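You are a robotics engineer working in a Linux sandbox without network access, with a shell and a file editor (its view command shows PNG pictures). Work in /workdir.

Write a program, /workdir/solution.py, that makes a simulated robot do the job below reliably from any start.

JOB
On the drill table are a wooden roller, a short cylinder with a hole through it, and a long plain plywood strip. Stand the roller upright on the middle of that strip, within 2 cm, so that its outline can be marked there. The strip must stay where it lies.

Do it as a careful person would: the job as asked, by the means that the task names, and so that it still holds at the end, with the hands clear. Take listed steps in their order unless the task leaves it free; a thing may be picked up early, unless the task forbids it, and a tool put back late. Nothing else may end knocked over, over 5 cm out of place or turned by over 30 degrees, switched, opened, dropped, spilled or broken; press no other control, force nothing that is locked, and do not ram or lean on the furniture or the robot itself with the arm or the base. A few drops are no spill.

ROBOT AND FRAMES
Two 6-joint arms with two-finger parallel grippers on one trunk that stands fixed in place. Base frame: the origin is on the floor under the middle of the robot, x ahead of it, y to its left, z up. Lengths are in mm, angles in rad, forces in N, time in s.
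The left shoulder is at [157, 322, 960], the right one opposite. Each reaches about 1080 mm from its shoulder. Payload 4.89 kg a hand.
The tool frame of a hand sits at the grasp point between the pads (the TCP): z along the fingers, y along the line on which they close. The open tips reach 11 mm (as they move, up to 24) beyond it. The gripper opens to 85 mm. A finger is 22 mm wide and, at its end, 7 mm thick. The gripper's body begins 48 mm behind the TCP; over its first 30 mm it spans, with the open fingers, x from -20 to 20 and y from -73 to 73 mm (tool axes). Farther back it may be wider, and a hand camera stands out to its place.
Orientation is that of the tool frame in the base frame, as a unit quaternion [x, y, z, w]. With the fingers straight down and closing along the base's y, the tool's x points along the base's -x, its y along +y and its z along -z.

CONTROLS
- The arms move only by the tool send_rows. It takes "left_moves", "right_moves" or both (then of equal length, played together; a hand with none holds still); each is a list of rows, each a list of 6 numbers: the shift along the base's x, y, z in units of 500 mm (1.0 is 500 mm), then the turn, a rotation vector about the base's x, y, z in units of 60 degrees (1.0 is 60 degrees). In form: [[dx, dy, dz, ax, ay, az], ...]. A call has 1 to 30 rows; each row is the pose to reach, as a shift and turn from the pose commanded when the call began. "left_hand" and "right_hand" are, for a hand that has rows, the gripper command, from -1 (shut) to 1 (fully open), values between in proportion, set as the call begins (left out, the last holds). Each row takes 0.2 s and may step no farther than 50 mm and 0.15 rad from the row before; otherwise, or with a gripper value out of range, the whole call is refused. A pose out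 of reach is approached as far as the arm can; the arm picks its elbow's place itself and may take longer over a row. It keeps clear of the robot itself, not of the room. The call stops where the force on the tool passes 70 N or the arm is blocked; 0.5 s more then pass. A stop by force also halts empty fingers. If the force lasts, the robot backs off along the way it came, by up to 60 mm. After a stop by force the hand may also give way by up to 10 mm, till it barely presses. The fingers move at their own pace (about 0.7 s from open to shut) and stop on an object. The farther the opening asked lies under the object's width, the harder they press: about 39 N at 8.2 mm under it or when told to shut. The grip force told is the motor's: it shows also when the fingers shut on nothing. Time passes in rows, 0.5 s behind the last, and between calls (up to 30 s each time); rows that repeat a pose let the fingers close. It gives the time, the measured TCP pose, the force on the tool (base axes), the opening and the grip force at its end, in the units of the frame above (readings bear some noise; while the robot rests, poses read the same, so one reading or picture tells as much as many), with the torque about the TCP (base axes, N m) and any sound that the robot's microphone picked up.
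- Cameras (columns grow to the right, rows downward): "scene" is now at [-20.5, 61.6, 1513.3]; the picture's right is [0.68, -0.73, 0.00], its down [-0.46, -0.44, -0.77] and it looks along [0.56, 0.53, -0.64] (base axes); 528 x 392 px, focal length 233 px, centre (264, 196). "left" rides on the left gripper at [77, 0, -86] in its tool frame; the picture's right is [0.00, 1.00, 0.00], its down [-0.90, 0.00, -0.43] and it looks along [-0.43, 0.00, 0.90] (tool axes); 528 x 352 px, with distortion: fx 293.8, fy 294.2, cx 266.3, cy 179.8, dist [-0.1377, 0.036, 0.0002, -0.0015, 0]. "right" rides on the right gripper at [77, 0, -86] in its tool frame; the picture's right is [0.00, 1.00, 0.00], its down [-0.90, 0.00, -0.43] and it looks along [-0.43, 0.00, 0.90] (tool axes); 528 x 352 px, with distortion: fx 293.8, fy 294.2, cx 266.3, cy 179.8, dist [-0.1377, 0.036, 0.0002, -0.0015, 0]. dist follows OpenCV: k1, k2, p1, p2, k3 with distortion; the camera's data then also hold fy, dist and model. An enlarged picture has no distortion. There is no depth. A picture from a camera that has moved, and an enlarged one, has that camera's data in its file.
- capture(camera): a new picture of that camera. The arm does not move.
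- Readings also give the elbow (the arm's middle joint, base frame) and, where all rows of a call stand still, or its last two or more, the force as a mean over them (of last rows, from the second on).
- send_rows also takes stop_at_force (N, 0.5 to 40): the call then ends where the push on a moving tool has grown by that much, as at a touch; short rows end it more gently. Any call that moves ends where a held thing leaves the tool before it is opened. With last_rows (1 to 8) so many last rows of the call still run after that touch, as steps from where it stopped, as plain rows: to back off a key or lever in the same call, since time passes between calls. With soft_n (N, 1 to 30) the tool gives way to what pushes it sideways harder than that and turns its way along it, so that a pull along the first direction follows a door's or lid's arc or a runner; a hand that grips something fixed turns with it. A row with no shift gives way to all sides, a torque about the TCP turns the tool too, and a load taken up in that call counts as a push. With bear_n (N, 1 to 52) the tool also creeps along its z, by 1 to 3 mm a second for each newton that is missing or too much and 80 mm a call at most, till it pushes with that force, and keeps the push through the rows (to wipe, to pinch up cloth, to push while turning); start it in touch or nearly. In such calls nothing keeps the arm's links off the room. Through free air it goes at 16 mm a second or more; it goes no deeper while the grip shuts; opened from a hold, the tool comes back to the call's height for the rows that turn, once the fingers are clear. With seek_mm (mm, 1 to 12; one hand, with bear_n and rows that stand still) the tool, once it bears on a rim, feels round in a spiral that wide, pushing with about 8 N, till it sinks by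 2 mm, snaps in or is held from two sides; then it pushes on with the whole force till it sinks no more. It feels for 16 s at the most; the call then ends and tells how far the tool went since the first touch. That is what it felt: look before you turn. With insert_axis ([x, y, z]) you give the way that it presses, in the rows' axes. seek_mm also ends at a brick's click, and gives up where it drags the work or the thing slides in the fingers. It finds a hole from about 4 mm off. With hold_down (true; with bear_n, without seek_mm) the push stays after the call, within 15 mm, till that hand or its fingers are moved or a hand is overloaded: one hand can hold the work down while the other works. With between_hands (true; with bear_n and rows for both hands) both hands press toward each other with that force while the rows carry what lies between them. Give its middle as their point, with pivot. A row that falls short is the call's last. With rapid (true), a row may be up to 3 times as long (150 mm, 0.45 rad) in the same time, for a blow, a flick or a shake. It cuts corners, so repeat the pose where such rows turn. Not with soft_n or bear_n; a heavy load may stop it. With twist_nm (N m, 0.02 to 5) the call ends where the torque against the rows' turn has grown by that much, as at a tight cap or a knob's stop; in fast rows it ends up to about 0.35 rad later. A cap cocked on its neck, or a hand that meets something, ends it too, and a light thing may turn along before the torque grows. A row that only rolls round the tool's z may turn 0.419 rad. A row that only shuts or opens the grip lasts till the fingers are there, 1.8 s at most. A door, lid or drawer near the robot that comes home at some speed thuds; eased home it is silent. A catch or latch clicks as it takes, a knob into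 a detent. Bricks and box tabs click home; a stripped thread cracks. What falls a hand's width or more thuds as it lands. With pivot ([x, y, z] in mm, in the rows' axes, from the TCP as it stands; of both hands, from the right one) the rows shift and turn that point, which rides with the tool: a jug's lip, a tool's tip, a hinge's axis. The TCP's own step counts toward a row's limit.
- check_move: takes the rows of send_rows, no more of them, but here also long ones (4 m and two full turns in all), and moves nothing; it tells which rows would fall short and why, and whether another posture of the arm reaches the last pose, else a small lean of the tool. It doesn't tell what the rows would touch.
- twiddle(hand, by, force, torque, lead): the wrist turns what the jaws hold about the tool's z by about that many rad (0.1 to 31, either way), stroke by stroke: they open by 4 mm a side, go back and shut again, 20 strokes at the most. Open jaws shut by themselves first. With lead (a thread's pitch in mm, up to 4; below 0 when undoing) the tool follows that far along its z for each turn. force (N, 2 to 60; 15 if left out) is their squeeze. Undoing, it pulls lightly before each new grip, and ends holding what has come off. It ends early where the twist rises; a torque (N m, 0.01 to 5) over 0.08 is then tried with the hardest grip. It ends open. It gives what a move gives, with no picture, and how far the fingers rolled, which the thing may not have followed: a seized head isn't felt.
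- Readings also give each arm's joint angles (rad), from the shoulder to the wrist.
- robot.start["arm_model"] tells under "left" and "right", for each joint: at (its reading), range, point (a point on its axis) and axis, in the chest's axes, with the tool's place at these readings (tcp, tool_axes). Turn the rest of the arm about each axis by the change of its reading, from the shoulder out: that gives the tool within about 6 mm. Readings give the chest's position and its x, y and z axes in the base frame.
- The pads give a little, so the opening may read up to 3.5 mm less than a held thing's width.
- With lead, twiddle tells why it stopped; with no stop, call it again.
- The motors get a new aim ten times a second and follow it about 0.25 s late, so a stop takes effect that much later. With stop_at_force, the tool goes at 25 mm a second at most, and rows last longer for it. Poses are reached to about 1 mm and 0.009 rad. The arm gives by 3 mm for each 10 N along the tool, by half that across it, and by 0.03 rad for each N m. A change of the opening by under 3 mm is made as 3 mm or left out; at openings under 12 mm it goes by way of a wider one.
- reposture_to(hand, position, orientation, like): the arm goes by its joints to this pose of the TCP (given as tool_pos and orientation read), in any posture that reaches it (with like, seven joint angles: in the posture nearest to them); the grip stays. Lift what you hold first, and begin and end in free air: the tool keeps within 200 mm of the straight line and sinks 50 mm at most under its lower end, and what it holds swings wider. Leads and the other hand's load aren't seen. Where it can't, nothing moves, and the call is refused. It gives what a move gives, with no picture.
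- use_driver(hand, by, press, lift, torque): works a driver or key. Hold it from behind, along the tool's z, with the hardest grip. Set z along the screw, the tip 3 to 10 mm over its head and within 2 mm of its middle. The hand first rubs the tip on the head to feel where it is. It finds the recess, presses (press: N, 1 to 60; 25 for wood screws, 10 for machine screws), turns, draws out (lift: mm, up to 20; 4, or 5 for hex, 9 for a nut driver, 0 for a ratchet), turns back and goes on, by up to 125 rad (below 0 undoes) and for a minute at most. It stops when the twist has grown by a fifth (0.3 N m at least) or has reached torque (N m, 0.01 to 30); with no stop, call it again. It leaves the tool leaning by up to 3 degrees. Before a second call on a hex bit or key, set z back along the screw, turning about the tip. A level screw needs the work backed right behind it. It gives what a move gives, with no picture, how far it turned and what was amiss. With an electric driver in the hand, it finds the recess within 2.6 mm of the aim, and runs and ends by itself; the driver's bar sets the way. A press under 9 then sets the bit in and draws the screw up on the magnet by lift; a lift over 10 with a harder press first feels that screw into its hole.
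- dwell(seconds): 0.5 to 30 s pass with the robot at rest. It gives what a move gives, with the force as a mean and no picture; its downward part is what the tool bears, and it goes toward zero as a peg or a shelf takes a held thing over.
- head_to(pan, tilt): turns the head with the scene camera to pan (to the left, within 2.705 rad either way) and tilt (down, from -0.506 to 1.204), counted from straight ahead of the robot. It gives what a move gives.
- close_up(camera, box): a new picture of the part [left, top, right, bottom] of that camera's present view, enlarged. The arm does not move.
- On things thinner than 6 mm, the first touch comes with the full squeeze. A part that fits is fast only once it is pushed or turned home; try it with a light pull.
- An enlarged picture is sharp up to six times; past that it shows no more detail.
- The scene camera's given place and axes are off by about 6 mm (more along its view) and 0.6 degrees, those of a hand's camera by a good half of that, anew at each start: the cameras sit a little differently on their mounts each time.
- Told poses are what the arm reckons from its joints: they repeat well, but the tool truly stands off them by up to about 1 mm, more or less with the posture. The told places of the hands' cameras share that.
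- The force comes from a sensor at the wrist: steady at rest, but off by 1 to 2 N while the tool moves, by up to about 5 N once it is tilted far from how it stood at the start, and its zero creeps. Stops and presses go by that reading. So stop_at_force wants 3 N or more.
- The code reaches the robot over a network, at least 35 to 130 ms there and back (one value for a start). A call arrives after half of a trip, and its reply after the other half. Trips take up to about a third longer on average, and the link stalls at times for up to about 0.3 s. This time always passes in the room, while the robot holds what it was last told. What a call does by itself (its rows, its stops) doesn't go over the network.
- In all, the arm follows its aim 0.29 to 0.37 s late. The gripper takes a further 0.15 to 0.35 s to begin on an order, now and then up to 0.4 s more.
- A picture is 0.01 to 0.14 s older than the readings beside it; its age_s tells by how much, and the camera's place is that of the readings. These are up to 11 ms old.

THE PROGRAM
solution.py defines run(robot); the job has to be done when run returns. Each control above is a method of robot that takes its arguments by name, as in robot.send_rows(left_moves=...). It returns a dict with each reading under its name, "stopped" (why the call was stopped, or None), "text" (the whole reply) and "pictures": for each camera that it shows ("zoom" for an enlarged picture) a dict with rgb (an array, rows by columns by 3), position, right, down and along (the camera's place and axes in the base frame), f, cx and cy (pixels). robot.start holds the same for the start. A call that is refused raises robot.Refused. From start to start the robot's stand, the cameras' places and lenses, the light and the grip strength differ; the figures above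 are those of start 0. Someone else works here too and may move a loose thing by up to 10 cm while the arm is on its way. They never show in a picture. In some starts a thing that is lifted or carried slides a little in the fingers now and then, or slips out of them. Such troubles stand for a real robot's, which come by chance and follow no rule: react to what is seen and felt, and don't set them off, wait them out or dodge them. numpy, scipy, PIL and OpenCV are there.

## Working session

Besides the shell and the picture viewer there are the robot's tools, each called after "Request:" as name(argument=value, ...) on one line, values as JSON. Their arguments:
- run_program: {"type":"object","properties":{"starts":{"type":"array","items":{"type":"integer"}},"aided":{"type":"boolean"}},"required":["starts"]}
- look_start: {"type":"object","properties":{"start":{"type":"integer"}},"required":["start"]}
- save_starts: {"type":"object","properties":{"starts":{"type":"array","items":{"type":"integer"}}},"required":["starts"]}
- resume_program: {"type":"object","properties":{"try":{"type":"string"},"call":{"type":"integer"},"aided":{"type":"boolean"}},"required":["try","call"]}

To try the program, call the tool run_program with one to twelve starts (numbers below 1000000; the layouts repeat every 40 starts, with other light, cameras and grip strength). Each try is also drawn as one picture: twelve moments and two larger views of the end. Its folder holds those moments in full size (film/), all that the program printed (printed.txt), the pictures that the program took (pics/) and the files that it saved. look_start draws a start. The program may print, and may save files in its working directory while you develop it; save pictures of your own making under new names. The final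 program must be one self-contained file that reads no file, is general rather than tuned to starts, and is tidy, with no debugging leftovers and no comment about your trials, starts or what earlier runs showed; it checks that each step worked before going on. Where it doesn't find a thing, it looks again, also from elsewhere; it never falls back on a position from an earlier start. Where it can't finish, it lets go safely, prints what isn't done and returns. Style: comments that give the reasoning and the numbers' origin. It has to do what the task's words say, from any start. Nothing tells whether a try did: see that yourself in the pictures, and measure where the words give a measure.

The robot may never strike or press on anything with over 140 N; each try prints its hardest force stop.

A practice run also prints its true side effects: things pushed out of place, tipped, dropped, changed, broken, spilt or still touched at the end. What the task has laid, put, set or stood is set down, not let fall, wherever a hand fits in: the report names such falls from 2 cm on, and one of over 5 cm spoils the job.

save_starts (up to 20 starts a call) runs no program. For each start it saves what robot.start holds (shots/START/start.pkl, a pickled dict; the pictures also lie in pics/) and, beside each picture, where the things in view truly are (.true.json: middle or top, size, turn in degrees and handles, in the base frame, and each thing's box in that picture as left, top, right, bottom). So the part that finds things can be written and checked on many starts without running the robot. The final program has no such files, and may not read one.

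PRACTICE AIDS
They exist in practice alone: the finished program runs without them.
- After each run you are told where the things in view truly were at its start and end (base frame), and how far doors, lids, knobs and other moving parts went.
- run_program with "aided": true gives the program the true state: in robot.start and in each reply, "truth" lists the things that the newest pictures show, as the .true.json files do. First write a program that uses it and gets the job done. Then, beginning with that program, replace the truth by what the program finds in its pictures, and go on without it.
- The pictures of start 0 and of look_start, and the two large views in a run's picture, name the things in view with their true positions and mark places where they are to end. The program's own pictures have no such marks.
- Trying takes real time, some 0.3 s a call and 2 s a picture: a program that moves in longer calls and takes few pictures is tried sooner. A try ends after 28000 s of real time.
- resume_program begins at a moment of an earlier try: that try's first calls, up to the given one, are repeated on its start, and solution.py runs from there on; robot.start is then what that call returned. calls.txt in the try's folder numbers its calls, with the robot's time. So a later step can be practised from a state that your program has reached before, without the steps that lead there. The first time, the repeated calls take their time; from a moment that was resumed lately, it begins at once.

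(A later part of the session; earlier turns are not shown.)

View /workdir/pics/b.png

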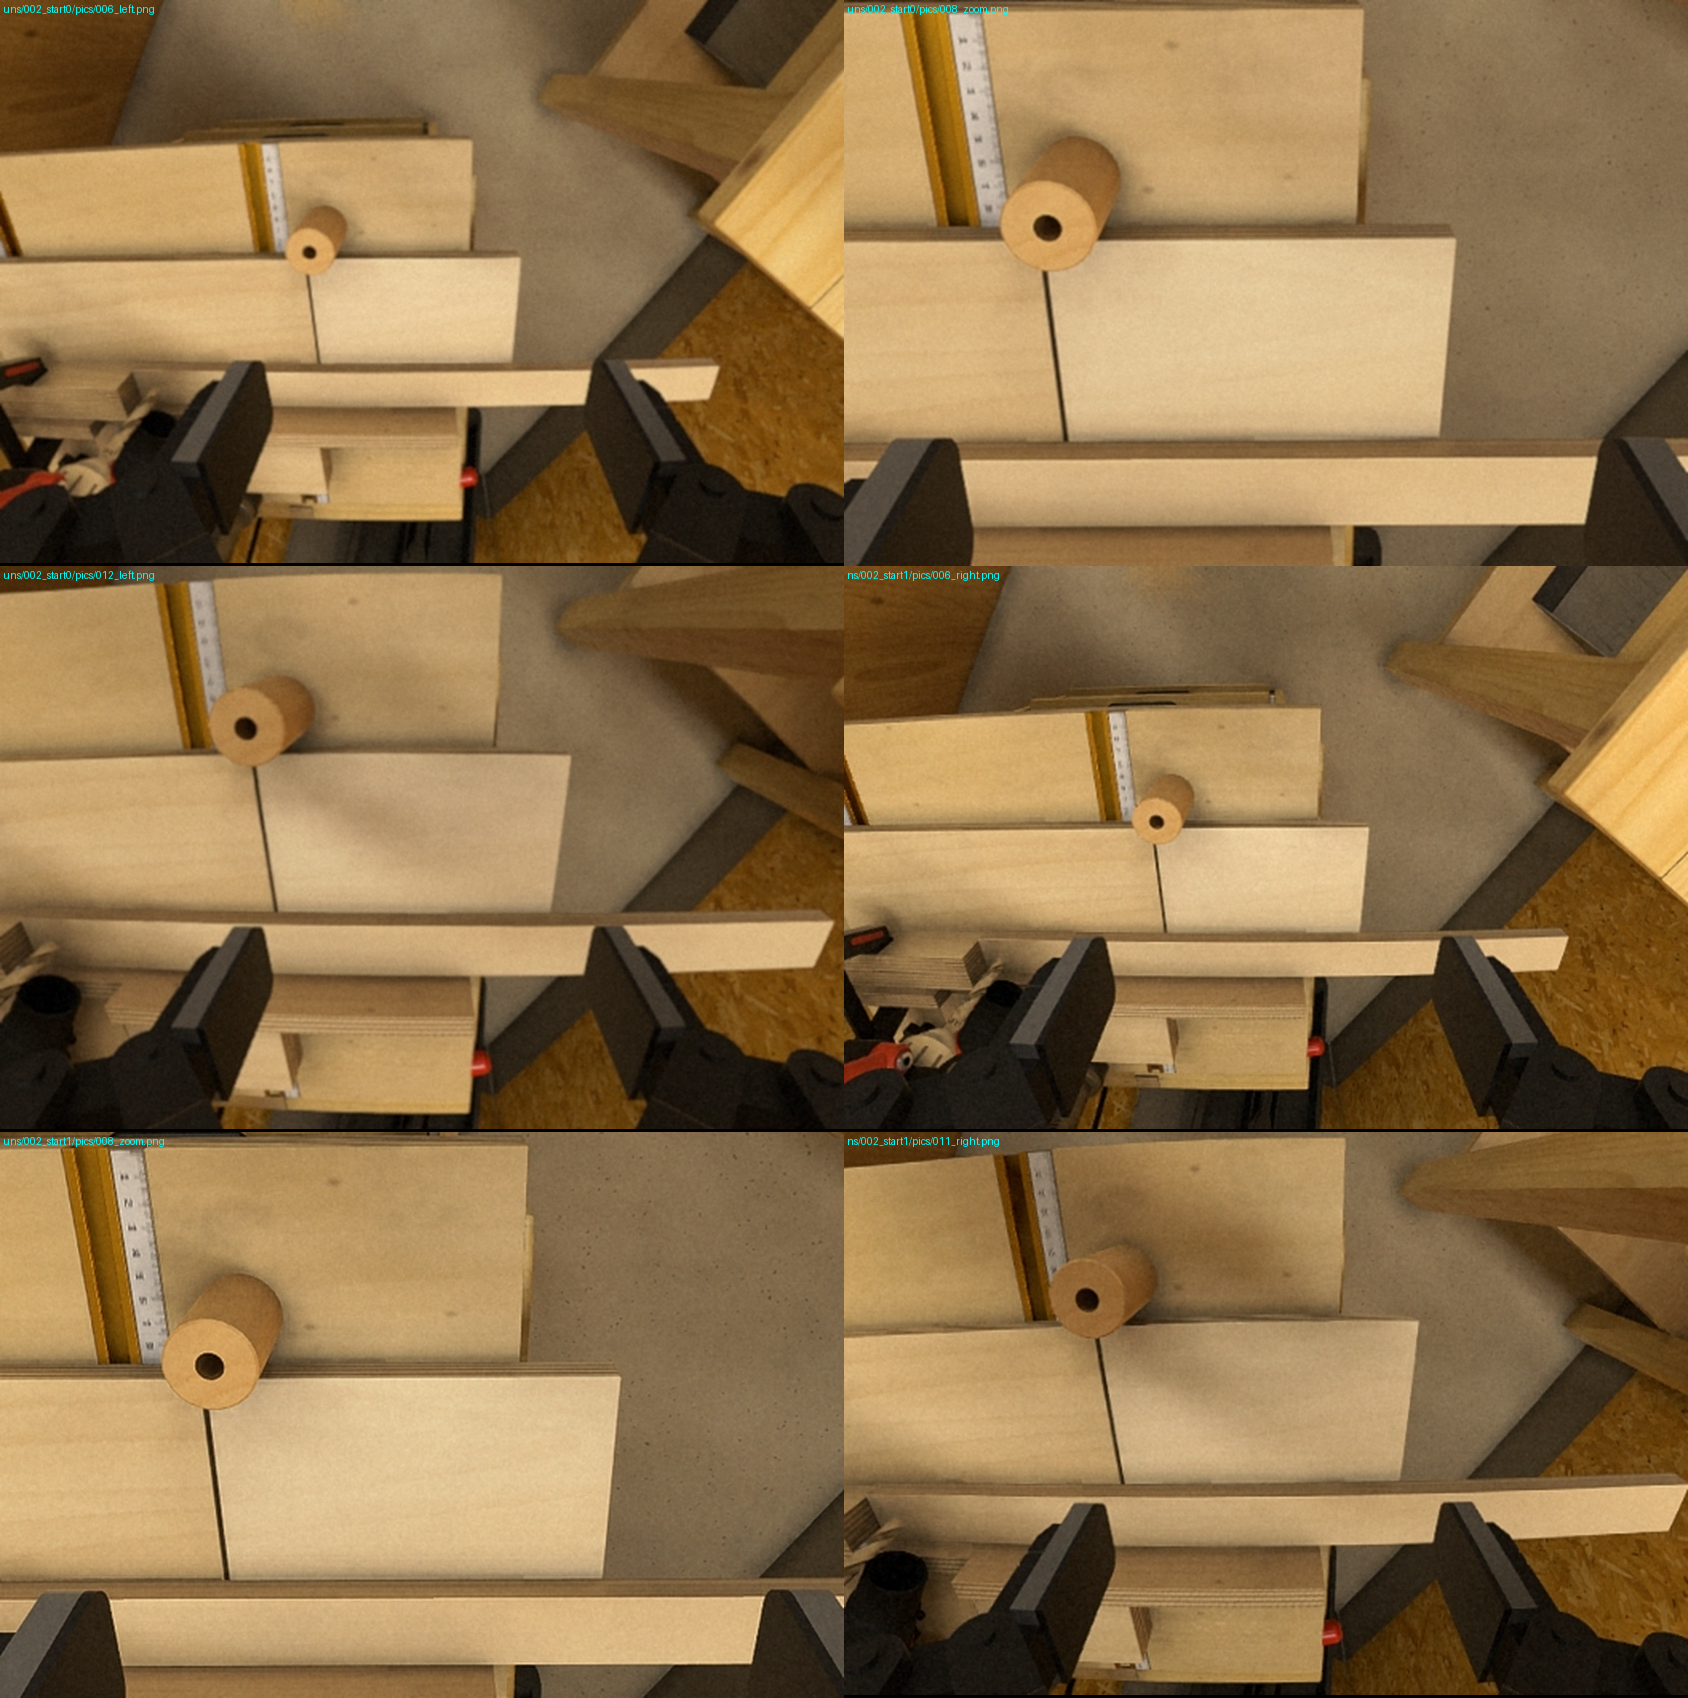

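```bash
cd /workdir; cat > solution.py <<'E'
import numpy as np, pickle
from scipy.spatial.transform import Rotation as Rot
DOWN = Rot.from_quat([0, 1, 0, 0])
CAM = np.array([77., 0, -86])
def pose(heading, tilt=0.):
    return Rot.from_euler('z', heading) * Rot.from_euler('y', -tilt) * DOWN
def run(robot):
    st = robot.start
    T = {}
    log = []
    last = [st]
    def note(r, tag):
        for t in r.get('truth', []): T[t['name']] = t
        for k, p in r['pictures'].items():
            log.append(dict(tag=tag, cam=k, pic=p, truth=dict(T), read={a: b for a, b in last[0].items() if a not in ('pictures', 'truth', 'text', 'arm_model')}))
    note(st, 'start')
    ro = lambda: np.array(T['wooden roller']['centre'])
    sp = lambda: np.array(T['plywood strip']['centre'])
    hand = 'left' if ro()[1] > 0 else 'right'
    def rep(tag):
        r = last[0]
        print(tag, r['time'], r['stopped'], r[hand + '_tool_pos'], 'w', r[hand + '_width'], 'F', r[hand + '_wrist_force'], r[hand + '_finger_force'], '| ro', ro(), T['wooden roller']['tilt'], 'sp', sp(), T['plywood strip']['yaw'], [l for l in r['text'].split('\n') if 'sound' in l or 'hear' in l])
    def move(p, R, tag, step=40, **kw):
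        p0 = np.array(last[0][hand + '_tool_pos']); R0 = Rot.from_quat(last[0][hand + '_orientation'])
        rv = (R * R0.inv()).as_rotvec(); d = p - p0
        n = int(max(np.linalg.norm(d) / step, np.linalg.norm(rv) / 0.12)) + 1
        rows = [list(d * (i + 1) / n / 500) + list(rv * (i + 1) / n / np.radians(60)) for i in range(n)]
        r = robot.send_rows(**{hand + '_moves': rows}, **kw); last[0] = r
        note(r, tag); rep(tag)
        if r['stopped']: print(r['text'])
        return r
    def snap(tag):
        note(robot.capture(camera=hand), tag); rep('  ' + tag)
    def grip(g):
        r = robot.send_rows(**{hand + '_moves': [[0] * 6], hand + '_hand': g}); last[0] = r; note(r, 'grip'); rep('grip')
    def view(target, heading, pitch, dist, tag):
        R = pose(heading, pitch - np.radians(25.5))
        d = np.array([np.cos(heading) * np.sin(pitch), np.sin(heading) * np.sin(pitch), -np.cos(pitch)])
        move(target - d * dist - R.apply(CAM), R, tag); snap(tag)
    note(robot.close_up(camera='scene', box=[176, 130, 352, 261]), 'scene3')
    base = np.array([60, 420 if hand == 'left' else -420])
    h = np.arctan2(*(ro()[:2] - base)[::-1]); h = np.arctan2(ro()[1], ro()[0]) * 0.5 + h * 0.5
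    f = np.array([np.cos(h), np.sin(h), 0])
    view(ro() + 90 * f, h, np.radians(48), 480, 'v1')
    view(ro() + 90 * f, h, np.radians(30), 450, 'v2')
    h = np.radians(T['plywood strip']['yaw'] + 90); f = np.array([np.cos(h), np.sin(h), 0])
    view(sp(), h, np.radians(38), 420, 'v3')
    note(robot.close_up(camera=hand, box=[30, 120, 200, 233]), 'endR')
    R = pose(h)
    top = lambda: ro() + [0, 0, 30]
    for i in range(3):
        t = top()
        move(t + [0, 0, 70], R, 'pre'); snap('pre')
        if np.linalg.norm(top() - t) < 3: break
    move(top() + [0, 0, -22], R, 'down', step=20); snap('down')
    grip(-1); snap('held')
    p = np.array(last[0][hand + '_tool_pos']); zc = sp()[2] + 7.5 + 38 + 18
    move(np.r_[p[:2], zc], R, 'lift', step=15); snap('lift')
    move(np.r_[sp()[:2], zc], R, 'carry', step=20); snap('carry')
    if last[0][hand + '_width'] > 25:
        move(np.r_[sp()[:2], zc - 29], R, 'set', step=1, stop_at_force=4); snap('set')
    grip(1); snap('open')
    p = np.array(last[0][hand + '_tool_pos'])
    move(p + [0, 0, 80], R, 'up', step=20); snap('up')
    view(sp(), h, np.radians(38), 420, 'end')
    pickle.dump(log, open('log.pkl', 'wb'))
E
```

```text
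(no output)
```

Request:
run_program(starts=[0,1,2,3,4,5], aided=true)

```text
start 0: the program ran to its end; ended at 21 s after 24 calls; force stops 0; side effects: none; picture: runs/003_start0/film.png
truly, at the start (base frame, mm): wooden roller middle [660.0, 330.0, 855.0], turned -90.0 degrees; plywood strip middle [733.0, 474.0, 850.0], turned -57.0 degrees; clear case lid middle [288.0, 846.0, 1015.0], turned to 0.0 degrees (shut 0.0, open 120.0); dowel case middle [288.0, 863.0, 980.0], turned -90.0 degrees; disc sander middle [340.0, 930.0, 1177.0], turned -90.0 degrees; gear slider middle [841.0, 234.0, 1091.0], slid to -0.0 (shut 0.0, open 22.0); support board middle [697.0, 439.0, 834.0], turned -57.0 degrees
truly, at the end (base frame, mm): wooden roller middle [600.0, 351.0, 855.0], turned -73.0 degrees; plywood strip middle [733.0, 474.0, 850.0], turned -57.0 degrees; gear slider middle [841.0, 234.0, 1091.0], slid to -0.0 (shut 0.0, open 22.0); electric drill middle [889.0, 313.0, 1120.0], slid to -0.0 (shut 0.0, open 48.0); support board middle [697.0, 439.0, 834.0], turned -57.0 degrees; chuck sleeve middle [863.0, 270.0, 990.0], turned to 0.0 degrees (shut 0.0, open 180.0); drill chuck middle [863.0, 270.0, 981.0], turned to 0.0 degrees (shut 0.0, open 360.0); orange clamp lever middle [922.0, 407.0, 1104.0], turned to -0.0 degrees (shut 0.0, open 80.0); drill bit middle [863.0, 270.0, 920.0], turned -90.0 degrees; backing board middle [832.0, 232.0, 834.0], turned -57.0 degrees; drill carriage middle [1009.0, 395.0, 1035.0], slid to -0.0 (shut 0.0, open 27.0); drill fence middle [918.0, 309.0, 852.0], slid to 0.0 (shut 0.0, open 20.0); clamp trigger middle [961.0, 189.0, 999.0], turned to -0.0 degrees (shut 0.0, open 14.0); stop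 block middle [915.0, 198.0, 863.0], turned -57.0 degrees
truly, parts that move: clear case lid turns from 0 (shut) to 120 (open) degrees: 0 at the start, 0 to 0 on the way, 0 at the end; gear slider slides from 0 (shut) to 22 (open) mm: -0 at the start, -0 to -0 on the way, -0 at the end; electric drill slides from 0 (shut) to 48 (open) mm: -0 at the start, -0 to -0 on the way, -0 at the end; orange clamp lever turns from 0 (shut) to 80 (open) degrees: -0 at the start, -0 to -0 on the way, -0 at the end; chuck sleeve turns from 0 (shut) to 180 (open) degrees: 0 at the start, 0 to 0 on the way, 0 at the end; drill chuck turns from 0 (shut) to 360 (open) degrees: 0 at the start, 0 to 0 on the way, 0 at the end; clamp trigger turns from 0 (shut) to 14 (open) degrees: -0 at the start, -0 to -0 on the way, -0 at the end; drill carriage slides from 0 (shut) to 27 (open) mm: -0 at the start, -0 to -0 on the way, -0 at the end
2 F [0.3, 0.0, -0.7] 0.0 | ro [660. 330. 855.] 0 sp [733. 474. 850.] -57.0 []
v2 3.7 None [609.0, 321.5, 1165.3] w 85.2 F [0.6, -0.2, -0.9] 0.0 | ro [660. 330. 855.] 0 sp [733. 474. 850.] -57.0 []
  v2 3.7 None [609.0, 321.5, 1165.3] w 85.2 F [0.6, -0.2, -0.9] 0.0 | ro [660. 330. 855.] 0 sp [733. 474. 850.] -57.0 []
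v3 5.5 None [594.4, 384.6, 1114.0] w 85.2 F [-0.3, -0.7, -0.1] 0.0 | ro [660. 330. 855.] 0 sp [733. 474. 850.] -57.0 []
  v3 5.5 None [594.4, 384.6, 1114.0] w 85.2 F [-0.3, -0.7, -0.1] 0.0 | ro [660. 330. 855.] 0 sp [733. 474. 850.] -57.0 []
pre 7.4 None [660.5, 329.7, 954.9] w 85.2 F [-0.6, -0.1, 0.1] 0.0 | ro [660. 330. 855.] 0 sp [733. 474. 850.] -57.0 []
  pre 7.4 None [660.5, 329.7, 954.9] w 85.2 F [-0.6, -0.1, 0.1] 0.0 | ro [660. 330. 855.] 0 sp [733. 474. 850.] -57.0 []
down 9.2 None [660.0, 330.5, 862.2] w 85.2 F [0.1, 0.2, -0.3] 0.0 | ro [600. 351. 855.] 0 sp [733. 474. 850.] -57.0 []
  down 9.2 None [660.0, 330.5, 862.2] w 85.2 F [0.1, 0.2, -0.3] 0.0 | ro [600. 351. 855.] 0 sp [733. 474. 850.] -57.0 []
grip 11.2 None [659.9, 330.6, 862.4] w 0.0 F [-0.6, 0.2, -0.2] 30.9 | ro [600. 351. 855.] 0 sp [733. 474. 850.] -57.0 []
  held 11.2 None [659.9, 330.6, 862.4] w 0.0 F [-0.6, 0.2, -0.2] 30.9 | ro [600. 351. 855.] 0 sp [733. 474. 850.] -57.0 []
lift 12.8 None [659.5, 330.7, 914.3] w 0.0 F [0.0, 0.4, -0.6] 30.8 | ro [600. 351. 855.] 0 sp [733. 474. 850.] -57.0 []
  lift 12.8 None [659.5, 330.7, 914.3] w 0.0 F [0.0, 0.4, -0.6] 30.8 | ro [600. 351. 855.] 0 sp [733. 474. 850.] -57.0 []
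carry 15.5 None [733.1, 473.6, 913.2] w 0.0 F [-0.4, 0.2, -0.2] 30.4 | ro [600. 351. 855.] 0 sp [733. 474. 850.] -57.0 []
  carry 15.5 None [733.1, 473.6, 913.2] w 0.0 F [-0.4, 0.2, -0.2] 30.4 | ro [600. 351. 855.] 0 sp [733. 474. 850.] -57.0 []
grip 17.5 None [733.1, 473.4, 913.3] w 85.2 F [-0.3, -0.4, 0.0] 0.1 | ro [600. 351. 855.] 0 sp [733. 474. 850.] -57.0 []
  open 17.5 None [733.1, 473.4, 913.3] w 85.2 F [-0.3, -0.4, 0.0] 0.1 | ro [600. 351. 855.] 0 sp [733. 474. 850.] -57.0 []
up 19.3 None [733.0, 474.1, 992.9] w 85.2 F [-0.1, 0.4, -0.2] 0.0 | ro [600. 351. 855.] 0 sp [733. 474. 850.] -57.0 []
  up 19.3 None [733.0, 474.1, 992.9] w 85.2 F [-0.1, 0.4, -0.2] 0.0 | ro [600. 351. 855.] 0 sp [733. 474. 850.] -57.0 []
end 21.3 None [594.8, 384.0, 1113.9] w 85.2 F [0.6, -0.1, -0.4] 0.1 | ro [600. 351. 855.] 0 sp [733. 474. 850.] -57.0 []
  end 21.3 None [594.8, 384.0, 1113.9] w 85.2 F [0.6, -0.1, -0.4] 0.1 | ro [600. 351. 855.] 0 sp [733. 474. 850.] -57.0 []

start 1: the program ran to its end; ended at 27 s after 26 calls; force stops 0; side effects: none; picture: runs/003_start1/film.png
truly, at the start (base frame, mm): wooden roller middle [771.0, -304.0, 855.0], turned -135.0 degrees; plywood strip middle [924.0, -254.0, 850.0], turned -102.0 degrees; chuck sleeve middle [872.0, -490.0, 990.0], turned to 0.0 degrees (shut 0.0, open 180.0); drill chuck middle [872.0, -490.0, 981.0], turned to 0.0 degrees (shut 0.0, open 360.0); electric drill middle [921.0, -478.0, 1120.0], slid to -0.0 (shut 0.0, open 48.0); clamp trigger middle [884.0, -617.0, 999.0], turned to -0.0 degrees (shut 0.0, open 14.0); drill bit middle [872.0, -490.0, 920.0], turned -135.0 degrees; bar clamp middle [895.0, -619.0, 898.0], turned -102.0 degrees; backing board middle [823.0, -494.0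, 834.0], turned -102.0 degrees; stop block middle [858.0, -577.0, 863.0], turned -102.0 degrees; clamp jaw middle [898.0, -620.0, 934.0], slid to 50.2 (shut 0.0, open 100.0)
truly, at the end (base frame, mm): wooden roller middle [923.0, -254.0, 888.0], turned -125.0 degrees; plywood strip middle [924.0, -254.0, 850.0], turned -102.0 degrees; electric drill middle [921.0, -478.0, 1120.0], slid to -0.0 (shut 0.0, open 48.0); support board middle [874.0, -252.0, 834.0], turned -102.0 degrees; chuck sleeve middle [872.0, -490.0, 990.0], turned to 0.0 degrees (shut 0.0, open 180.0); drill chuck middle [872.0, -490.0, 981.0], turned to 0.0 degrees (shut 0.0, open 360.0); drill bit middle [872.0, -490.0, 920.0], turned -135.0 degrees; backing board middle [823.0, -494.0, 834.0], turned -102.0 degrees; drill carriage middle [1064.0, -504.0, 1035.0], slid to -0.0 (shut 0.0, open 27.0); drill fence middle [939.0, -501.0, 852.0], slid to 0.0 (shut 0.0, open 20.0); clamp trigger middle [884.0, -616.0, 999.0], turned to -0.0 degrees (shut 0.0, open 14.0); stop block middle [858.0, -577.0, 863.0], turned -102.0 degrees; bar clamp middle [895.0, -619.0, 898.0], turned -102.0 degrees
truly, parts that move: chuck sleeve turns from 0 (shut) to 180 (open) degrees: 0 at the start, 0 to 0 on the way, 0 at the end; drill chuck turns from 0 (shut) to 360 (open) degrees: 0 at the start, 0 to 0 on the way, 0 at the end; electric drill slides from 0 (shut) to 48 (open) mm: -0 at the start, -0 to -0 on the way, -0 at the end; clamp trigger turns from 0 (shut) to 14 (open) degrees: -0 at the start, -0 to -0 on the way, -0 at the end; clamp jaw slides from 0 (shut) to 100 (open) mm: 50.2 at the start, 50.2 to 50.2 on the way, 50.2 at the end; orange clamp lever turns from 0 (shut) to 80 (open) degrees: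 -0 at the start, -0 to -0 on the way, -0 at the end; drill carriage slides from 0 (shut) to 27 (open) mm: -0 at the start, -0 to -0 on the way, -0 at the end; drill fence slides from 0 (shut) to 20 (open) mm: 0 at the start, 0 to 0 on the way, 0 at the end
] 26.5 | ro [ 922. -254.  906.] 0 sp [ 924. -254.  850.] -102.0 []
  carry 15.1 None [924.1, -253.8, 913.8] w 32.5 F [0.4, -0.7, -0.2] 26.5 | ro [ 922. -254.  906.] 0 sp [ 924. -254.  850.] -102.0 []
set 20.4 stopped in row 23 (right hand): the force on the tool changed by as much as was asked; the commanded pose now lies on the row's line, as far along as the tool got [924.2, -253.8, 895.9] w 32.5 F [0.6, 0.1, 0.8] 25.3 | ro [ 923. -254.  888.] 0 sp [ 924. -254.  850.] -102.0 []
time: 20.4
left_tool_pos: [473.2, 17.3, 1106.2]
left_orientation: [0.0, 1.0, 0.0, 0.0]
left_wrist_force: [0.0, -0.5, 0.2]
left_torque: [0.09, 0.01, -0.02]
left_width: 85.0
left_finger_force: 0.1
left_joint angles: [0.538, 0.168, 0.0, 1.482, 1.648, 1.571, 0.538]
left_elbow: [116.7, 378.0, 1379.0]
right_tool_pos: [924.2, -253.8, 895.9]
right_orientation: [0.105, 0.994, 0.0, 0.001]
right_wrist_force: [0.6, 0.1, 0.8]
right_torque: [-0.03, 0.03, 0.03]
right_width: 32.5
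right_finger_force: 25.3
right_joint angles: [0.037, 1.094, 0.0, 0.52, 1.616, 1.573, 0.248]
right_elbow: [436.9, -398.8, 1154.9]
right joints allow a turn about the tool's z of: [2.793, -3.316]
chest position: [-0.1, -0.1, 960.0]
chest axes: [[1.0, 0.0, 0.0], [0.0, 1.0, 0.0], [0.0, 0.0, 1.0]]
head pan, tilt: [-0.239, 0.777]
stopped in row 23 (right hand): the force on the tool changed by as much as was asked; the commanded pose now lies on the row's line, as far along as the tool got
  set 20.4 stopped in row 23 (right hand): the force on the tool changed by as much as was asked; the commanded pose now lies on the row's line, as far along as the tool got [924.2, -253.8, 895.9] w 32.5 F [0.6, 0.1, 0.8] 25.3 | ro [ 923. -254.  888.] 0 sp [ 924. -254.  850.] -102.0 []
grip 22.4 None [924.2, -253.8, 895.8] w 85.0 F [0.4, 0.0, 0.2] 0.0 | ro [ 923. -254.  888.] 0 sp [ 924. -254.  850.] -102.0 []
  open 22.4 None [924.2, -253.8, 895.8] w 85.0 F [0.4, 0.0, 0.2] 0.0 | ro [ 923. -254.  888.] 0 sp [ 924. -254.  850.] -102.0 []
up 24.5 None [923.9, -254.1, 975.3] w 85.0 F [0.6, -0.3, -0.3] 0.0 | ro [ 923. -254.  888.] 0 sp [ 924. -254.  850.] -102.0 []
  up 24.5 None [923.9, -254.1, 975.3] w 85.0 F [0.6, -0.3, -0.3] 0.0 | ro [ 923. -254.  888.] 0 sp [ 924. -254.  850.] -102.0 []
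end 26.5 None [763.2, -220.0, 1113.5] w 85.0 F [0.9, -0.9, 0.1] 0.0 | ro [ 923. -254.  888.] 0 sp [ 924. -254.  850.] -102.0 []
  end 26.5 None [763.2, -220.0, 1113.5] w 85.0 F [0.9, -0.9, 0.1] 0.0 | ro [ 923. -254.  888.] 0 sp [ 924. -254.  850.] -102.0 []

start 2: the program ran to its end; ended at 25 s after 26 calls; force stops 0; side effects: none; picture: runs/003_start2/film.png
truly, at the start (base frame, mm): wooden roller middle [735.0, -269.0, 855.0], turned -135.0 degrees; plywood strip middle [889.0, -218.0, 850.0], turned -102.0 degrees; chuck sleeve middle [837.0, -454.0, 990.0], turned to 0.0 degrees (shut 0.0, open 180.0); drill chuck middle [837.0, -454.0, 981.0], turned to 0.0 degrees (shut 0.0, open 360.0); drill bit middle [837.0, -454.0, 920.0], turned -135.0 degrees; electric drill middle [886.0, -442.0, 1120.0], slid to -0.0 (shut 0.0, open 48.0); backing board middle [788.0, -459.0, 834.0], turned -102.0 degrees; bar clamp middle [860.0, -584.0, 898.0], turned -102.0 degrees; stop block middle [823.0, -542.0, 863.0], turned -102.0 degrees; clamp jaw middle [863.0, -584.0, 934.0], slid to 50.2 (shut 0.0, open 100.0); drill fence middle [903.0, -466.0, 852.0], slid to 0.0 (shut 0.0, open 20.0); orange clamp lever middle [975.0, -399.0, 1104.0], turned to -0.0 degrees (shut 0.0, open 80.0); support board middle [839.0, -217.0, 834.0], turned -102.0 degrees; drill carriage middle [1028.0, -469.0, 1035.0], slid to -0.0 (shut 0.0, open 27.0)
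truly, at the end (base frame, mm): wooden roller middle [889.0, -218.0, 888.0], turned -134.0 degrees; plywood strip middle [889.0, -218.0, 850.0], turned -102.0 degrees; support board middle [839.0, -217.0, 834.0], turned -102.0 degrees; electric drill middle [886.0, -442.0, 1120.0], slid to -0.0 (shut 0.0, open 48.0); chuck sleeve middle [837.0, -454.0, 990.0], turned to 0.0 degrees (shut 0.0, open 180.0); drill chuck middle [837.0, -454.0, 981.0], turned to 0.0 degrees (shut 0.0, open 360.0); drill bit middle [837.0, -454.0, 920.0], turned -135.0 degrees; backing board middle [788.0, -459.0, 834.0], turned -102.0 degrees; drill carriage middle [1028.0, -469.0, 1035.0], slid to -0.0 (shut 0.0, open 27.0); drill fence middle [903.0, -466.0, 852.0], slid to 0.0 (shut 0.0, open 20.0); clamp trigger middle [849.0, -581.0, 999.0], turned to -0.0 degrees (shut 0.0, open 14.0); stop block middle [823.0, -542.0, 863.0], turned -102.0 degrees
truly, parts that move: chuck sleeve turns from 0 (shut) to 180 (open) degrees: 0 at the start, 0 to 0 on the way, 0 at the end; drill chuck turns from 0 (shut) to 360 (open) degrees: 0 at the start, 0 to 0 on the way, 0 at the end; electric drill slides from 0 (shut) to 48 (open) mm: -0 at the start, -0 to -0 on the way, -0 at the end; clamp jaw slides from 0 (shut) to 100 (open) mm: 50.2 at the start, 50.2 to 50.2 on the way, 50.2 at the end; drill fence slides from 0 (shut) to 20 (open) mm: 0 at the start, 0 to 0 on the way, 0 at the end; orange clamp lever turns from 0 (shut) to 80 (open) degrees: -0 at the start, -0 to -0 on the way, -0 at the end; drill carriage slides from 0 (shut) to 27 (open) mm: -0 at the start, -0 to -0 on the way, -0 at the end; gear slider slides from 0 (shut) to 22 (open) mm: -0 at the start, -0 to -0 on the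 way, -0 at the end
 39.7 | ro [ 889. -218.  905.] 0 sp [ 889. -218.  850.] -102.0 []
  carry 14.1 None [888.7, -218.1, 912.8] w 33.9 F [0.2, -0.1, -0.4] 39.7 | ro [ 889. -218.  905.] 0 sp [ 889. -218.  850.] -102.0 []
set 19.1 stopped in row 22 (right hand): the force on the tool changed by as much as was asked; the commanded pose now lies on the row's line, as far along as the tool got [889.2, -218.4, 895.9] w 33.9 F [0.0, 0.4, 0.9] 39.7 | ro [ 889. -219.  888.] 0 sp [ 889. -218.  850.] -102.0 []
time: 19.1
left_tool_pos: [473.5, 23.8, 1139.1]
left_orientation: [0.0, 1.0, 0.0, 0.001]
left_wrist_force: [0.0, 0.0, -0.4]
left_torque: [-0.01, 0.0, 0.01]
left_width: 85.0
left_finger_force: 0.0
left_joint angles: [0.529, 0.154, 0.0, 1.415, 1.569, 1.571, 0.529]
left_elbow: [112.1, 381.0, 1380.1]
right_tool_pos: [889.2, -218.4, 895.9]
right_orientation: [0.105, 0.994, 0.0, 0.001]
right_wrist_force: [0.0, 0.4, 0.9]
right_torque: [-0.05, -0.04, 0.02]
right_width: 33.9
right_finger_force: 39.7
right_joint angles: [0.08, 0.986, 0.0, 0.73, 1.717, 1.571, 0.291]
right_elbow: [412.9, -384.0, 1194.1]
right joints allow a turn about the tool's z of: [2.618, -3.316]
chest position: [-0.0, -0.0, 960.0]
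chest axes: [[1.0, 0.0, 0.0], [0.0, 1.0, 0.0], [0.0, 0.0, 1.0]]
head pan, tilt: [-0.206, 0.702]
stopped in row 22 (right hand): the force on the tool changed by as much as was asked; the commanded pose now lies on the row's line, as far along as the tool got
  set 19.1 stopped in row 22 (right hand): the force on the tool changed by as much as was asked; the commanded pose now lies on the row's line, as far along as the tool got [889.2, -218.4, 895.9] w 33.9 F [0.0, 0.4, 0.9] 39.7 | ro [ 889. -219.  888.] 0 sp [ 889. -218.  850.] -102.0 []
grip 20.9 None [889.2, -218.4, 895.9] w 84.7 F [-0.1, 0.0, 0.1] 0.0 | ro [ 889. -218.  888.] 0 sp [ 889. -218.  850.] -102.0 []
  open 20.9 None [889.2, -218.4, 895.9] w 84.7 F [-0.1, 0.0, 0.1] 0.0 | ro [ 889. -218.  888.] 0 sp [ 889. -218.  850.] -102.0 []
up 22.6 None [889.5, -218.6, 975.6] w 84.7 F [0.2, 0.4, -0.2] 0.1 | ro [ 889. -218.  888.] 0 sp [ 889. -218.  850.] -102.0 []
  up 22.6 None [889.5, -218.6, 975.6] w 84.7 F [0.2, 0.4, -0.2] 0.1 | ro [ 889. -218.  888.] 0 sp [ 889. -218.  850.] -102.0 []
end 24.6 None [727.1, -183.3, 1114.0] w 84.7 F [-0.1, 0.4, 1.1] 0.0 | ro [ 889. -218.  888.] 0 sp [ 889. -218.  850.] -102.0 []
  end 24.6 None [727.1, -183.3, 1114.0] w 84.7 F [-0.1, 0.4, 1.1] 0.0 | ro [ 889. -218.  888.] 0 sp [ 889. -218.  850.] -102.0 []

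start 3: the program ran to its end; ended at 25 s after 28 calls; force stops 0; side effects: roller tipped; picture: runs/003_start3/film.png
truly, at the start (base frame, mm): wooden roller middle [660.0, 330.0, 855.0], turned -90.0 degrees; plywood strip middle [733.0, 474.0, 850.0], turned -57.0 degrees; support board middle [697.0, 439.0, 834.0], turned -57.0 degrees; disc sander middle [340.0, 930.0, 1177.0], turned -90.0 degrees
truly, at the end (base frame, mm): wooden roller middle [723.0, 467.0, 874.0], turned -57.0 degrees; plywood strip middle [733.0, 474.0, 850.0], turned -57.0 degrees; electric drill middle [889.0, 313.0, 1120.0], slid to -0.0 (shut 0.0, open 48.0); support board middle [697.0, 439.0, 834.0], turned -57.0 degrees; chuck sleeve middle [863.0, 270.0, 990.0], turned to 0.0 degrees (shut 0.0, open 180.0); drill chuck middle [863.0, 270.0, 981.0], turned to 0.0 degrees (shut 0.0, open 360.0); drill bit middle [863.0, 270.0, 920.0], turned -90.0 degrees; backing board middle [832.0, 232.0, 834.0], turned -57.0 degrees; drill carriage middle [1009.0, 395.0, 1035.0], slid to -0.0 (shut 0.0, open 27.0); drill fence middle [918.0, 309.0, 852.0], slid to 0.0 (shut 0.0, open 20.0); clamp trigger middle [961.0, 189.0, 999.0], turned to -0.0 degrees (shut 0.0, open 14.0); stop block middle [915.0, 198.0, 863.0], turned -57.0 degrees
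truly, parts that move: chuck sleeve turns from 0 (shut) to 180 (open) degrees: 0 at the start, 0 to 0 on the way, 0 at the end; electric drill slides from 0 (shut) to 48 (open) mm: -0 at the start, -0 to -0 on the way, -0 at the end; drill chuck turns from 0 (shut) to 360 (open) degrees: 0 at the start, 0 to 0 on the way, 0 at the end; gear slider slides from 0 (shut) to 22 (open) mm: -0 at the start, -0 to -0 on the way, -0 at the end; clamp trigger turns from 0 (shut) to 14 (open) degrees: -0 at the start, -0 to -0 on the way, -0 at the end; drill carriage slides from 0 (shut) to 27 (open) mm: -0 at the start, -0 to -0 on the way, -0 at the end; drill fence slides from 0 (shut) to 20 (open) mm: 0 at the start, 0 to 0 on the way, 0 at the end; clamp jaw slides from 0 (shut) to 100 (open) mm: 50.2 at the start, 50.2 to 50.2 on the way, 50.2 at the end
] -57.0 []
carry 16.3 None [732.8, 473.2, 913.6] w 32.4 F [-3.0, -3.0, 0.9] 23.8 | ro [721. 466. 879.] 72 sp [733. 474. 850.] -57.0 []
  carry 16.3 None [732.8, 473.2, 913.6] w 32.4 F [-3.0, -3.0, 0.9] 23.8 | ro [721. 466. 880.] 72 sp [733. 474. 850.] -57.0 []
set 19.1 stopped in row 10 (left hand): the force on the tool changed by as much as was asked; the commanded pose now lies on the row's line, as far along as the tool got [733.7, 474.2, 906.7] w 32.4 F [0.1, 0.1, 0.2] 23.1 | ro [721. 466. 876.] 80 sp [733. 474. 850.] -57.0 []
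time: 19.1
left_tool_pos: [733.7, 474.2, 906.7]
left_orientation: [-0.283, 0.959, -0.001, 0.001]
left_wrist_force: [0.1, 0.1, 0.2]
left_torque: [0.0, 0.0, 0.02]
left_width: 32.4
left_finger_force: 23.1
left_joint angles: [-0.279, 0.525, 0.0, 1.52, 2.047, 1.569, 0.295]
left_elbow: [267.1, 471.9, 1327.9]
right_tool_pos: [471.5, 45.0, 1115.7]
right_orientation: [0.001, 1.0, 0.0, 0.0]
right_wrist_force: [0.6, 0.1, -0.3]
right_torque: [-0.01, 0.07, -0.01]
right_width: 85.2
right_finger_force: 0.0
right_joint angles: [0.63, 0.272, 0.0, 1.328, 1.6, 1.573, 0.63]
right_elbow: [147.8, -346.9, 1369.2]
left joints allow a turn about the tool's z of: [3.316, -2.618]
chest position: [0.0, 0.0, 960.0]
chest axes: [[1.0, 0.0, 0.0], [0.0, 1.0, 0.0], [0.0, 0.0, 1.0]]
head pan, tilt: [0.374, 0.799]
stopped in row 10 (left hand): the force on the tool changed by as much as was asked; the commanded pose now lies on the row's line, as far along as the tool got
  set 19.1 stopped in row 10 (left hand): the force on the tool changed by as much as was asked; the commanded pose now lies on the row's line, as far along as the tool got [733.7, 474.2, 906.7] w 32.4 F [0.1, 0.1, 0.2] 23.1 | ro [721. 466. 876.] 80 sp [733. 474. 850.] -57.0 []
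grip 20.9 None [733.4, 473.9, 907.0] w 85.2 F [0.0, 0.6, 0.2] 0.1 | ro [723. 467. 874.] 90 sp [733. 474. 850.] -57.0 []
  open 20.9 None [733.4, 473.9, 907.0] w 85.2 F [0.0, 0.6, 0.2] 0.1 | ro [723. 467. 874.] 90 sp [733. 474. 850.] -57.0 []
up 22.7 None [733.0, 473.6, 986.7] w 85.2 F [-0.4, -0.3, 0.1] 0.1 | ro [723. 467. 874.] 90 sp [733. 474. 850.] -57.0 []
  up 22.7 None [733.0, 473.6, 986.7] w 85.2 F [-0.4, -0.3, 0.1] 0.1 | ro [723. 467. 874.] 90 sp [733. 474. 850.] -57.0 []
end 24.7 None [595.6, 384.4, 1113.9] w 85.2 F [-0.4, -0.4, 0.3] 0.0 | ro [723. 467. 874.] 90 sp [733. 474. 850.] -57.0 []
  end 24.7 None [595.6, 384.4, 1113.9] w 85.2 F [-0.4, -0.4, 0.3] 0.0 | ro [723. 467. 874.] 90 sp [733. 474. 850.] -57.0 []

start 4: the program crashed; ended at 17 s after 19 calls; force stops 0; side effects: roller tipped; roller is still touched; picture: runs/003_start4/film.png
truly, at the start (base frame, mm): wooden roller middle [771.0, -304.0, 855.0], turned -135.0 degrees; plywood strip middle [924.0, -254.0, 850.0], turned -102.0 degrees; chuck sleeve middle [872.0, -490.0, 990.0], turned to 0.0 degrees (shut 0.0, open 180.0); drill chuck middle [872.0, -490.0, 981.0], turned to 0.0 degrees (shut 0.0, open 360.0); clamp trigger middle [884.0, -617.0, 999.0], turned to -0.0 degrees (shut 0.0, open 14.0); electric drill middle [921.0, -478.0, 1120.0], slid to -0.0 (shut 0.0, open 48.0); bar clamp middle [895.0, -619.0, 898.0], turned -102.0 degrees; drill bit middle [872.0, -490.0, 920.0], turned -135.0 degrees; clamp jaw middle [898.0, -620.0, 934.0], slid to 50.2 (shut 0.0, open 100.0); stop block middle [858.0, -577.0, 863.0], turned -102.0 degrees; backing board middle [823.0, -494.0, 834.0], turned -102.0 degrees
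truly, at the end (base frame, mm): wooden roller middle [908.0, -251.0, 881.0], turned -117.0 degrees; plywood strip middle [925.0, -254.0, 850.0], turned -102.0 degrees; support board middle [874.0, -252.0, 834.0], turned -102.0 degrees; drill bit middle [872.0, -490.0, 920.0], turned -135.0 degrees; drill chuck middle [872.0, -490.0, 981.0], turned to 0.0 degrees (shut 0.0, open 360.0); chuck sleeve middle [872.0, -490.0, 990.0], turned to 0.0 degrees (shut 0.0, open 180.0); screwdriver middle [1135.0, -317.0, 774.0], turned -88.0 degrees; drill fence middle [939.0, -501.0, 852.0], slid to 0.0 (shut 0.0, open 20.0); backing board middle [823.0, -494.0, 834.0], turned -102.0 degrees; electric drill middle [921.0, -478.0, 1120.0], slid to -0.0 (shut 0.0, open 48.0); stop block middle [858.0, -577.0, 863.0], turned -102.0 degrees; drill cabinet drawer middle [886.0, -484.0, 658.0], slid to 0.0 (shut 0.0, open 300.0); clamp jaw middle [898.0, -619.0, 934.0], slid to 50.2 (shut 0.0, open 100.0); clamp trigger middle [884.0, -616.0, 999.0], turned to -0.0 degrees (shut 0.0, open 14.0); fence knob middle [956.0, -643.0, 860.0], turned to 0.0 degrees (shut 0.0, open 180.0); left marking case latch middle [778.0, -302.0, 540.0], turned to -0.0 degrees (shut 0.0, open 55.0)
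truly, parts that move: chuck sleeve turns from 0 (shut) to 180 (open) degrees: 0 at the start, 0 to 0 on the way, 0 at the end; drill chuck turns from 0 (shut) to 360 (open) degrees: 0 at the start, 0 to 0 on the way, 0 at the end; clamp trigger turns from 0 (shut) to 14 (open) degrees: -0 at the start, -0 to -0 on the way, -0 at the end; electric drill slides from 0 (shut) to 48 (open) mm: -0 at the start, -0 to -0 on the way, -0 at the end; clamp jaw slides from 0 (shut) to 100 (open) mm: 50.2 at the start, 50.2 to 50.2 on the way, 50.2 at the end; gear slider slides from 0 (shut) to 22 (open) mm: -0 at the start, -0 to -0 on the way, -0 at the end; drill run switch slides from 0 (shut) to 16 (open) mm: 0 at the start, 0 to 0 on the way, 0 at the end; orange clamp lever turns from 0 (shut) to 80 (open) degrees: -0 at the start, -0 to -0 on the way, -0 at the end
. -254.  850.] -102.0 []
  v2 4.0 None [719.6, -298.3, 1165.6] w 85.2 F [-0.9, 0.0, 0.1] 0.0 | ro [ 771. -304.  855.] 0 sp [ 924. -254.  850.] -102.0 []
v3 5.5 None [762.8, -219.9, 1113.7] w 85.2 F [0.0, 0.3, 0.6] 0.2 | ro [ 771. -304.  855.] 0 sp [ 924. -254.  850.] -102.0 []
  v3 5.5 None [762.8, -219.9, 1113.7] w 85.2 F [0.0, 0.3, 0.6] 0.2 | ro [ 771. -304.  855.] 0 sp [ 924. -254.  850.] -102.0 []
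pre 7.7 None [771.1, -303.7, 954.4] w 85.2 F [0.7, 0.2, -0.1] 0.0 | ro [ 771. -304.  855.] 0 sp [ 924. -254.  850.] -102.0 []
  pre 7.7 None [771.1, -303.7, 954.4] w 85.2 F [0.7, 0.2, -0.1] 0.0 | ro [ 771. -304.  855.] 0 sp [ 924. -254.  850.] -102.0 []
down 9.6 None [771.5, -304.3, 863.1] w 85.2 F [-0.3, 0.5, 0.2] 0.0 | ro [ 771. -304.  855.] 0 sp [ 924. -254.  850.] -102.0 []
  down 9.6 None [771.5, -304.3, 863.1] w 85.2 F [-0.3, 0.5, 0.2] 0.0 | ro [ 771. -304.  855.] 0 sp [ 924. -254.  850.] -102.0 []
grip 12.5 None [771.4, -304.1, 863.1] w 34.1 F [-0.3, 0.3, 0.0] 25.2 | ro [ 771. -304.  855.] 0 sp [ 924. -254.  850.] -102.0 []
  held 12.5 None [771.4, -304.1, 863.1] w 34.1 F [-0.3, 0.3, 0.0] 25.2 | ro [ 771. -304.  855.] 0 sp [ 924. -254.  850.] -102.0 []
lift 14.3 None [771.6, -303.9, 913.8] w 32.4 F [-0.5, 0.5, -0.8] 25.2 | ro [ 774. -304.  873.] 2 sp [ 924. -254.  850.] -102.0 []
  lift 14.3 None [771.6, -303.9, 913.8] w 32.4 F [-0.5, 0.5, -0.8] 25.2 | ro [ 774. -304.  873.] 2 sp [ 924. -254.  850.] -102.0 []
carry 17.1 None [922.4, -254.2, 914.5] w 32.4 F [-4.8, -0.8, 3.9] 25.9 | ro [ 908. -251.  881.] 48 sp [ 925. -254.  850.] -102.0 []
  carry 17.1 None [922.4, -254.2, 914.5] w 32.4 F [-4.8, -0.8, 3.9] 25.9 | ro [ 908. -251.  881.] 49 sp [ 925. -254.  850.] -102.0 []
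Traceback (most recent call last):
  File "solution.py", line 61, in run
    move(np.r_[sp()[:2], zc - 29], R, 'set', step=1, stop_at_force=4); snap('set')
    ~~~~^^^^^^^^^^^^^^^^^^^^^^^^^^^^^^^^^^^^^^^^^^^^^^^^^^^^^^^^^^^^^
  File "solution.py", line 28, in move
    r = robot.send_rows(**{hand + '_moves': rows}, **kw); last[0] = r
Refused: the rows must be a list of 1 to 30 entries

start 5: the program ran to its end; ended at 29 s after 28 calls; force stops 0; side effects: none; picture: runs/003_start5/film.png
truly, at the start (base frame, mm): wooden roller middle [735.0, -269.0, 855.0], turned -135.0 degrees; plywood strip middle [889.0, -218.0, 850.0], turned -102.0 degrees; clamp trigger middle [849.0, -581.0, 999.0], turned to -0.0 degrees (shut 0.0, open 14.0); chuck sleeve middle [837.0, -454.0, 990.0], turned to 0.0 degrees (shut 0.0, open 180.0); drill chuck middle [837.0, -454.0, 981.0], turned to 0.0 degrees (shut 0.0, open 360.0); electric drill middle [886.0, -442.0, 1120.0], slid to -0.0 (shut 0.0, open 48.0); bar clamp middle [860.0, -584.0, 898.0], turned -102.0 degrees; drill bit middle [837.0, -454.0, 920.0], turned -135.0 degrees; clamp jaw middle [863.0, -584.0, 934.0], slid to 50.2 (shut 0.0, open 100.0); stop block middle [823.0, -542.0, 863.0], turned -102.0 degrees; backing board middle [788.0, -459.0, 834.0], turned -102.0 degrees; clear case lid middle [837.0, 359.0, 1015.0], turned to 0.0 degrees (shut 0.0, open 120.0); feed lever middle [980.0, -542.0, 1098.0], turned to -0.0 degrees (shut 0.0, open 100.0); orange clamp lever middle [975.0, -399.0, 1104.0], turned to -0.0 degrees (shut 0.0, open 80.0); dowel case middle [849.0, 371.0, 980.0], turned -135.0 degrees
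truly, at the end (base frame, mm): wooden roller middle [886.0, -218.0, 888.0], turned -124.0 degrees; plywood strip middle [889.0, -218.0, 850.0], turned -102.0 degrees; gear slider middle [796.0, -465.0, 1091.0], slid to -0.0 (shut 0.0, open 22.0); support board middle [839.0, -217.0, 834.0], turned -102.0 degrees; electric drill middle [886.0, -442.0, 1120.0], slid to -0.0 (shut 0.0, open 48.0); chuck sleeve middle [837.0, -454.0, 990.0], turned to 0.0 degrees (shut 0.0, open 180.0); drill chuck middle [837.0, -454.0, 981.0], turned to 0.0 degrees (shut 0.0, open 360.0); drill bit middle [837.0, -454.0, 920.0], turned -135.0 degrees; backing board middle [788.0, -459.0, 834.0], turned -102.0 degrees; clear case lid middle [837.0, 359.0, 1015.0], turned to 0.0 degrees (shut 0.0, open 120.0); drill carriage middle [1028.0, -469.0, 1035.0], slid to -0.0 (shut 0.0, open 27.0); drill fence middle [903.0, -466.0, 852.0], slid to 0.0 (shut 0.0, open 20.0); clamp trigger middle [849.0, -581.0, 999.0], turned to -0.0 degrees (shut 0.0, open 14.0); stop block middle [823.0, -542.0, 863.0], turned -102.0 degrees; dowel case middle [849.0, 371.0, 980.0], turned -135.0 degrees
truly, parts that move: clamp trigger turns from 0 (shut) to 14 (open) degrees: -0 at the start, -0 to -0 on the way, -0 at the end; chuck sleeve turns from 0 (shut) to 180 (open) degrees: 0 at the start, 0 to 0 on the way, 0 at the end; drill chuck turns from 0 (shut) to 360 (open) degrees: 0 at the start, 0 to 0 on the way, 0 at the end; electric drill slides from 0 (shut) to 48 (open) mm: -0 at the start, -0 to -0 on the way, -0 at the end; clamp jaw slides from 0 (shut) to 100 (open) mm: 50.2 at the start, 50.2 to 50.2 on the way, 50.2 at the end; clear case lid turns from 0 (shut) to 120 (open) degrees: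 0 at the start, 0 to 0 on the way, 0 at the end; feed lever turns from 0 (shut) to 100 (open) degrees: -0 at the start, -0 to -0 on the way, -0 at the end; orange clamp lever turns from 0 (shut) to 80 (open) degrees: -0 at the start, -0 to -0 on the way, -0 at the end
886. -217.  905.] 1 sp [ 889. -218.  850.] -102.0 []
  carry 18.2 None [888.6, -217.8, 913.7] w 32.6 F [-0.5, 0.2, -0.9] 31.0 | ro [ 886. -217.  905.] 1 sp [ 889. -218.  850.] -102.0 []
set 23.3 stopped in row 22 (right hand): the force on the tool changed by as much as was asked; the commanded pose now lies on the row's line, as far along as the tool got [889.9, -218.3, 896.3] w 32.6 F [-0.6, -0.3, 0.9] 30.3 | ro [ 887. -218.  888.] 1 sp [ 889. -218.  850.] -102.0 []
time: 23.3
left_tool_pos: [554.8, 80.2, 1098.9]
left_orientation: [0.0, 1.0, 0.0, 0.0]
left_wrist_force: [0.6, -0.1, -0.5]
left_torque: [0.02, 0.09, 0.03]
left_width: 85.1
left_finger_force: 0.1
left_joint angles: [0.377, 0.223, 0.0, 1.433, 1.656, 1.571, 0.377]
left_elbow: [145.1, 379.0, 1373.9]
right_tool_pos: [889.9, -218.3, 896.3]
right_orientation: [0.103, 0.995, -0.002, 0.001]
right_wrist_force: [-0.6, -0.3, 0.9]
right_torque: [0.05, -0.11, 0.03]
right_width: 32.6
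right_finger_force: 30.3
right_joint angles: [0.082, 0.991, 0.0, 0.721, 1.71, 1.574, 0.288]
right_elbow: [414.0, -384.0, 1193.0]
right joints allow a turn about the tool's z of: [2.618, -3.316]
chest position: [-0.0, 0.1, 960.1]
chest axes: [[1.0, 0.0, 0.0], [0.0, 1.0, 0.0], [0.0, 0.0, 1.0]]
head pan, tilt: [-0.175, 0.744]
stopped in row 22 (right hand): the force on the tool changed by as much as was asked; the commanded pose now lies on the row's line, as far along as the tool got
  set 23.3 stopped in row 22 (right hand): the force on the tool changed by as much as was asked; the commanded pose now lies on the row's line, as far along as the tool got [889.9, -218.3, 896.3] w 32.6 F [-0.6, -0.3, 0.9] 30.3 | ro [ 887. -218.  888.] 1 sp [ 889. -218.  850.] -102.0 []
grip 25.3 None [889.9, -218.4, 896.3] w 85.1 F [-0.8, 0.2, -0.2] 0.0 | ro [ 886. -218.  888.] 0 sp [ 889. -218.  850.] -102.0 []
  open 25.3 None [889.9, -218.4, 896.3] w 85.1 F [-0.8, 0.2, -0.2] 0.0 | ro [ 886. -218.  888.] 0 sp [ 889. -218.  850.] -102.0 []
up 27.1 None [889.8, -218.3, 976.0] w 85.1 F [-1.0, -0.3, -0.2] 0.1 | ro [ 886. -218.  888.] 0 sp [ 889. -218.  850.] -102.0 []
  up 27.1 None [889.8, -218.3, 976.0] w 85.1 F [-1.0, -0.3, -0.2] 0.1 | ro [ 886. -218.  888.] 0 sp [ 889. -218.  850.] -102.0 []
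end 29.2 None [727.6, -183.4, 1113.4] w 85.1 F [0.1, -0.8, 0.2] 0.1 | ro [ 886. -218.  888.] 0 sp [ 889. -218.  850.] -102.0 []
  end 29.2 None [727.6, -183.4, 1113.4] w 85.1 F [0.1, -0.8, 0.2] 0.1 | ro [ 886. -218.  888.] 0 sp [ 889. -218.  850.] -102.0 []
```

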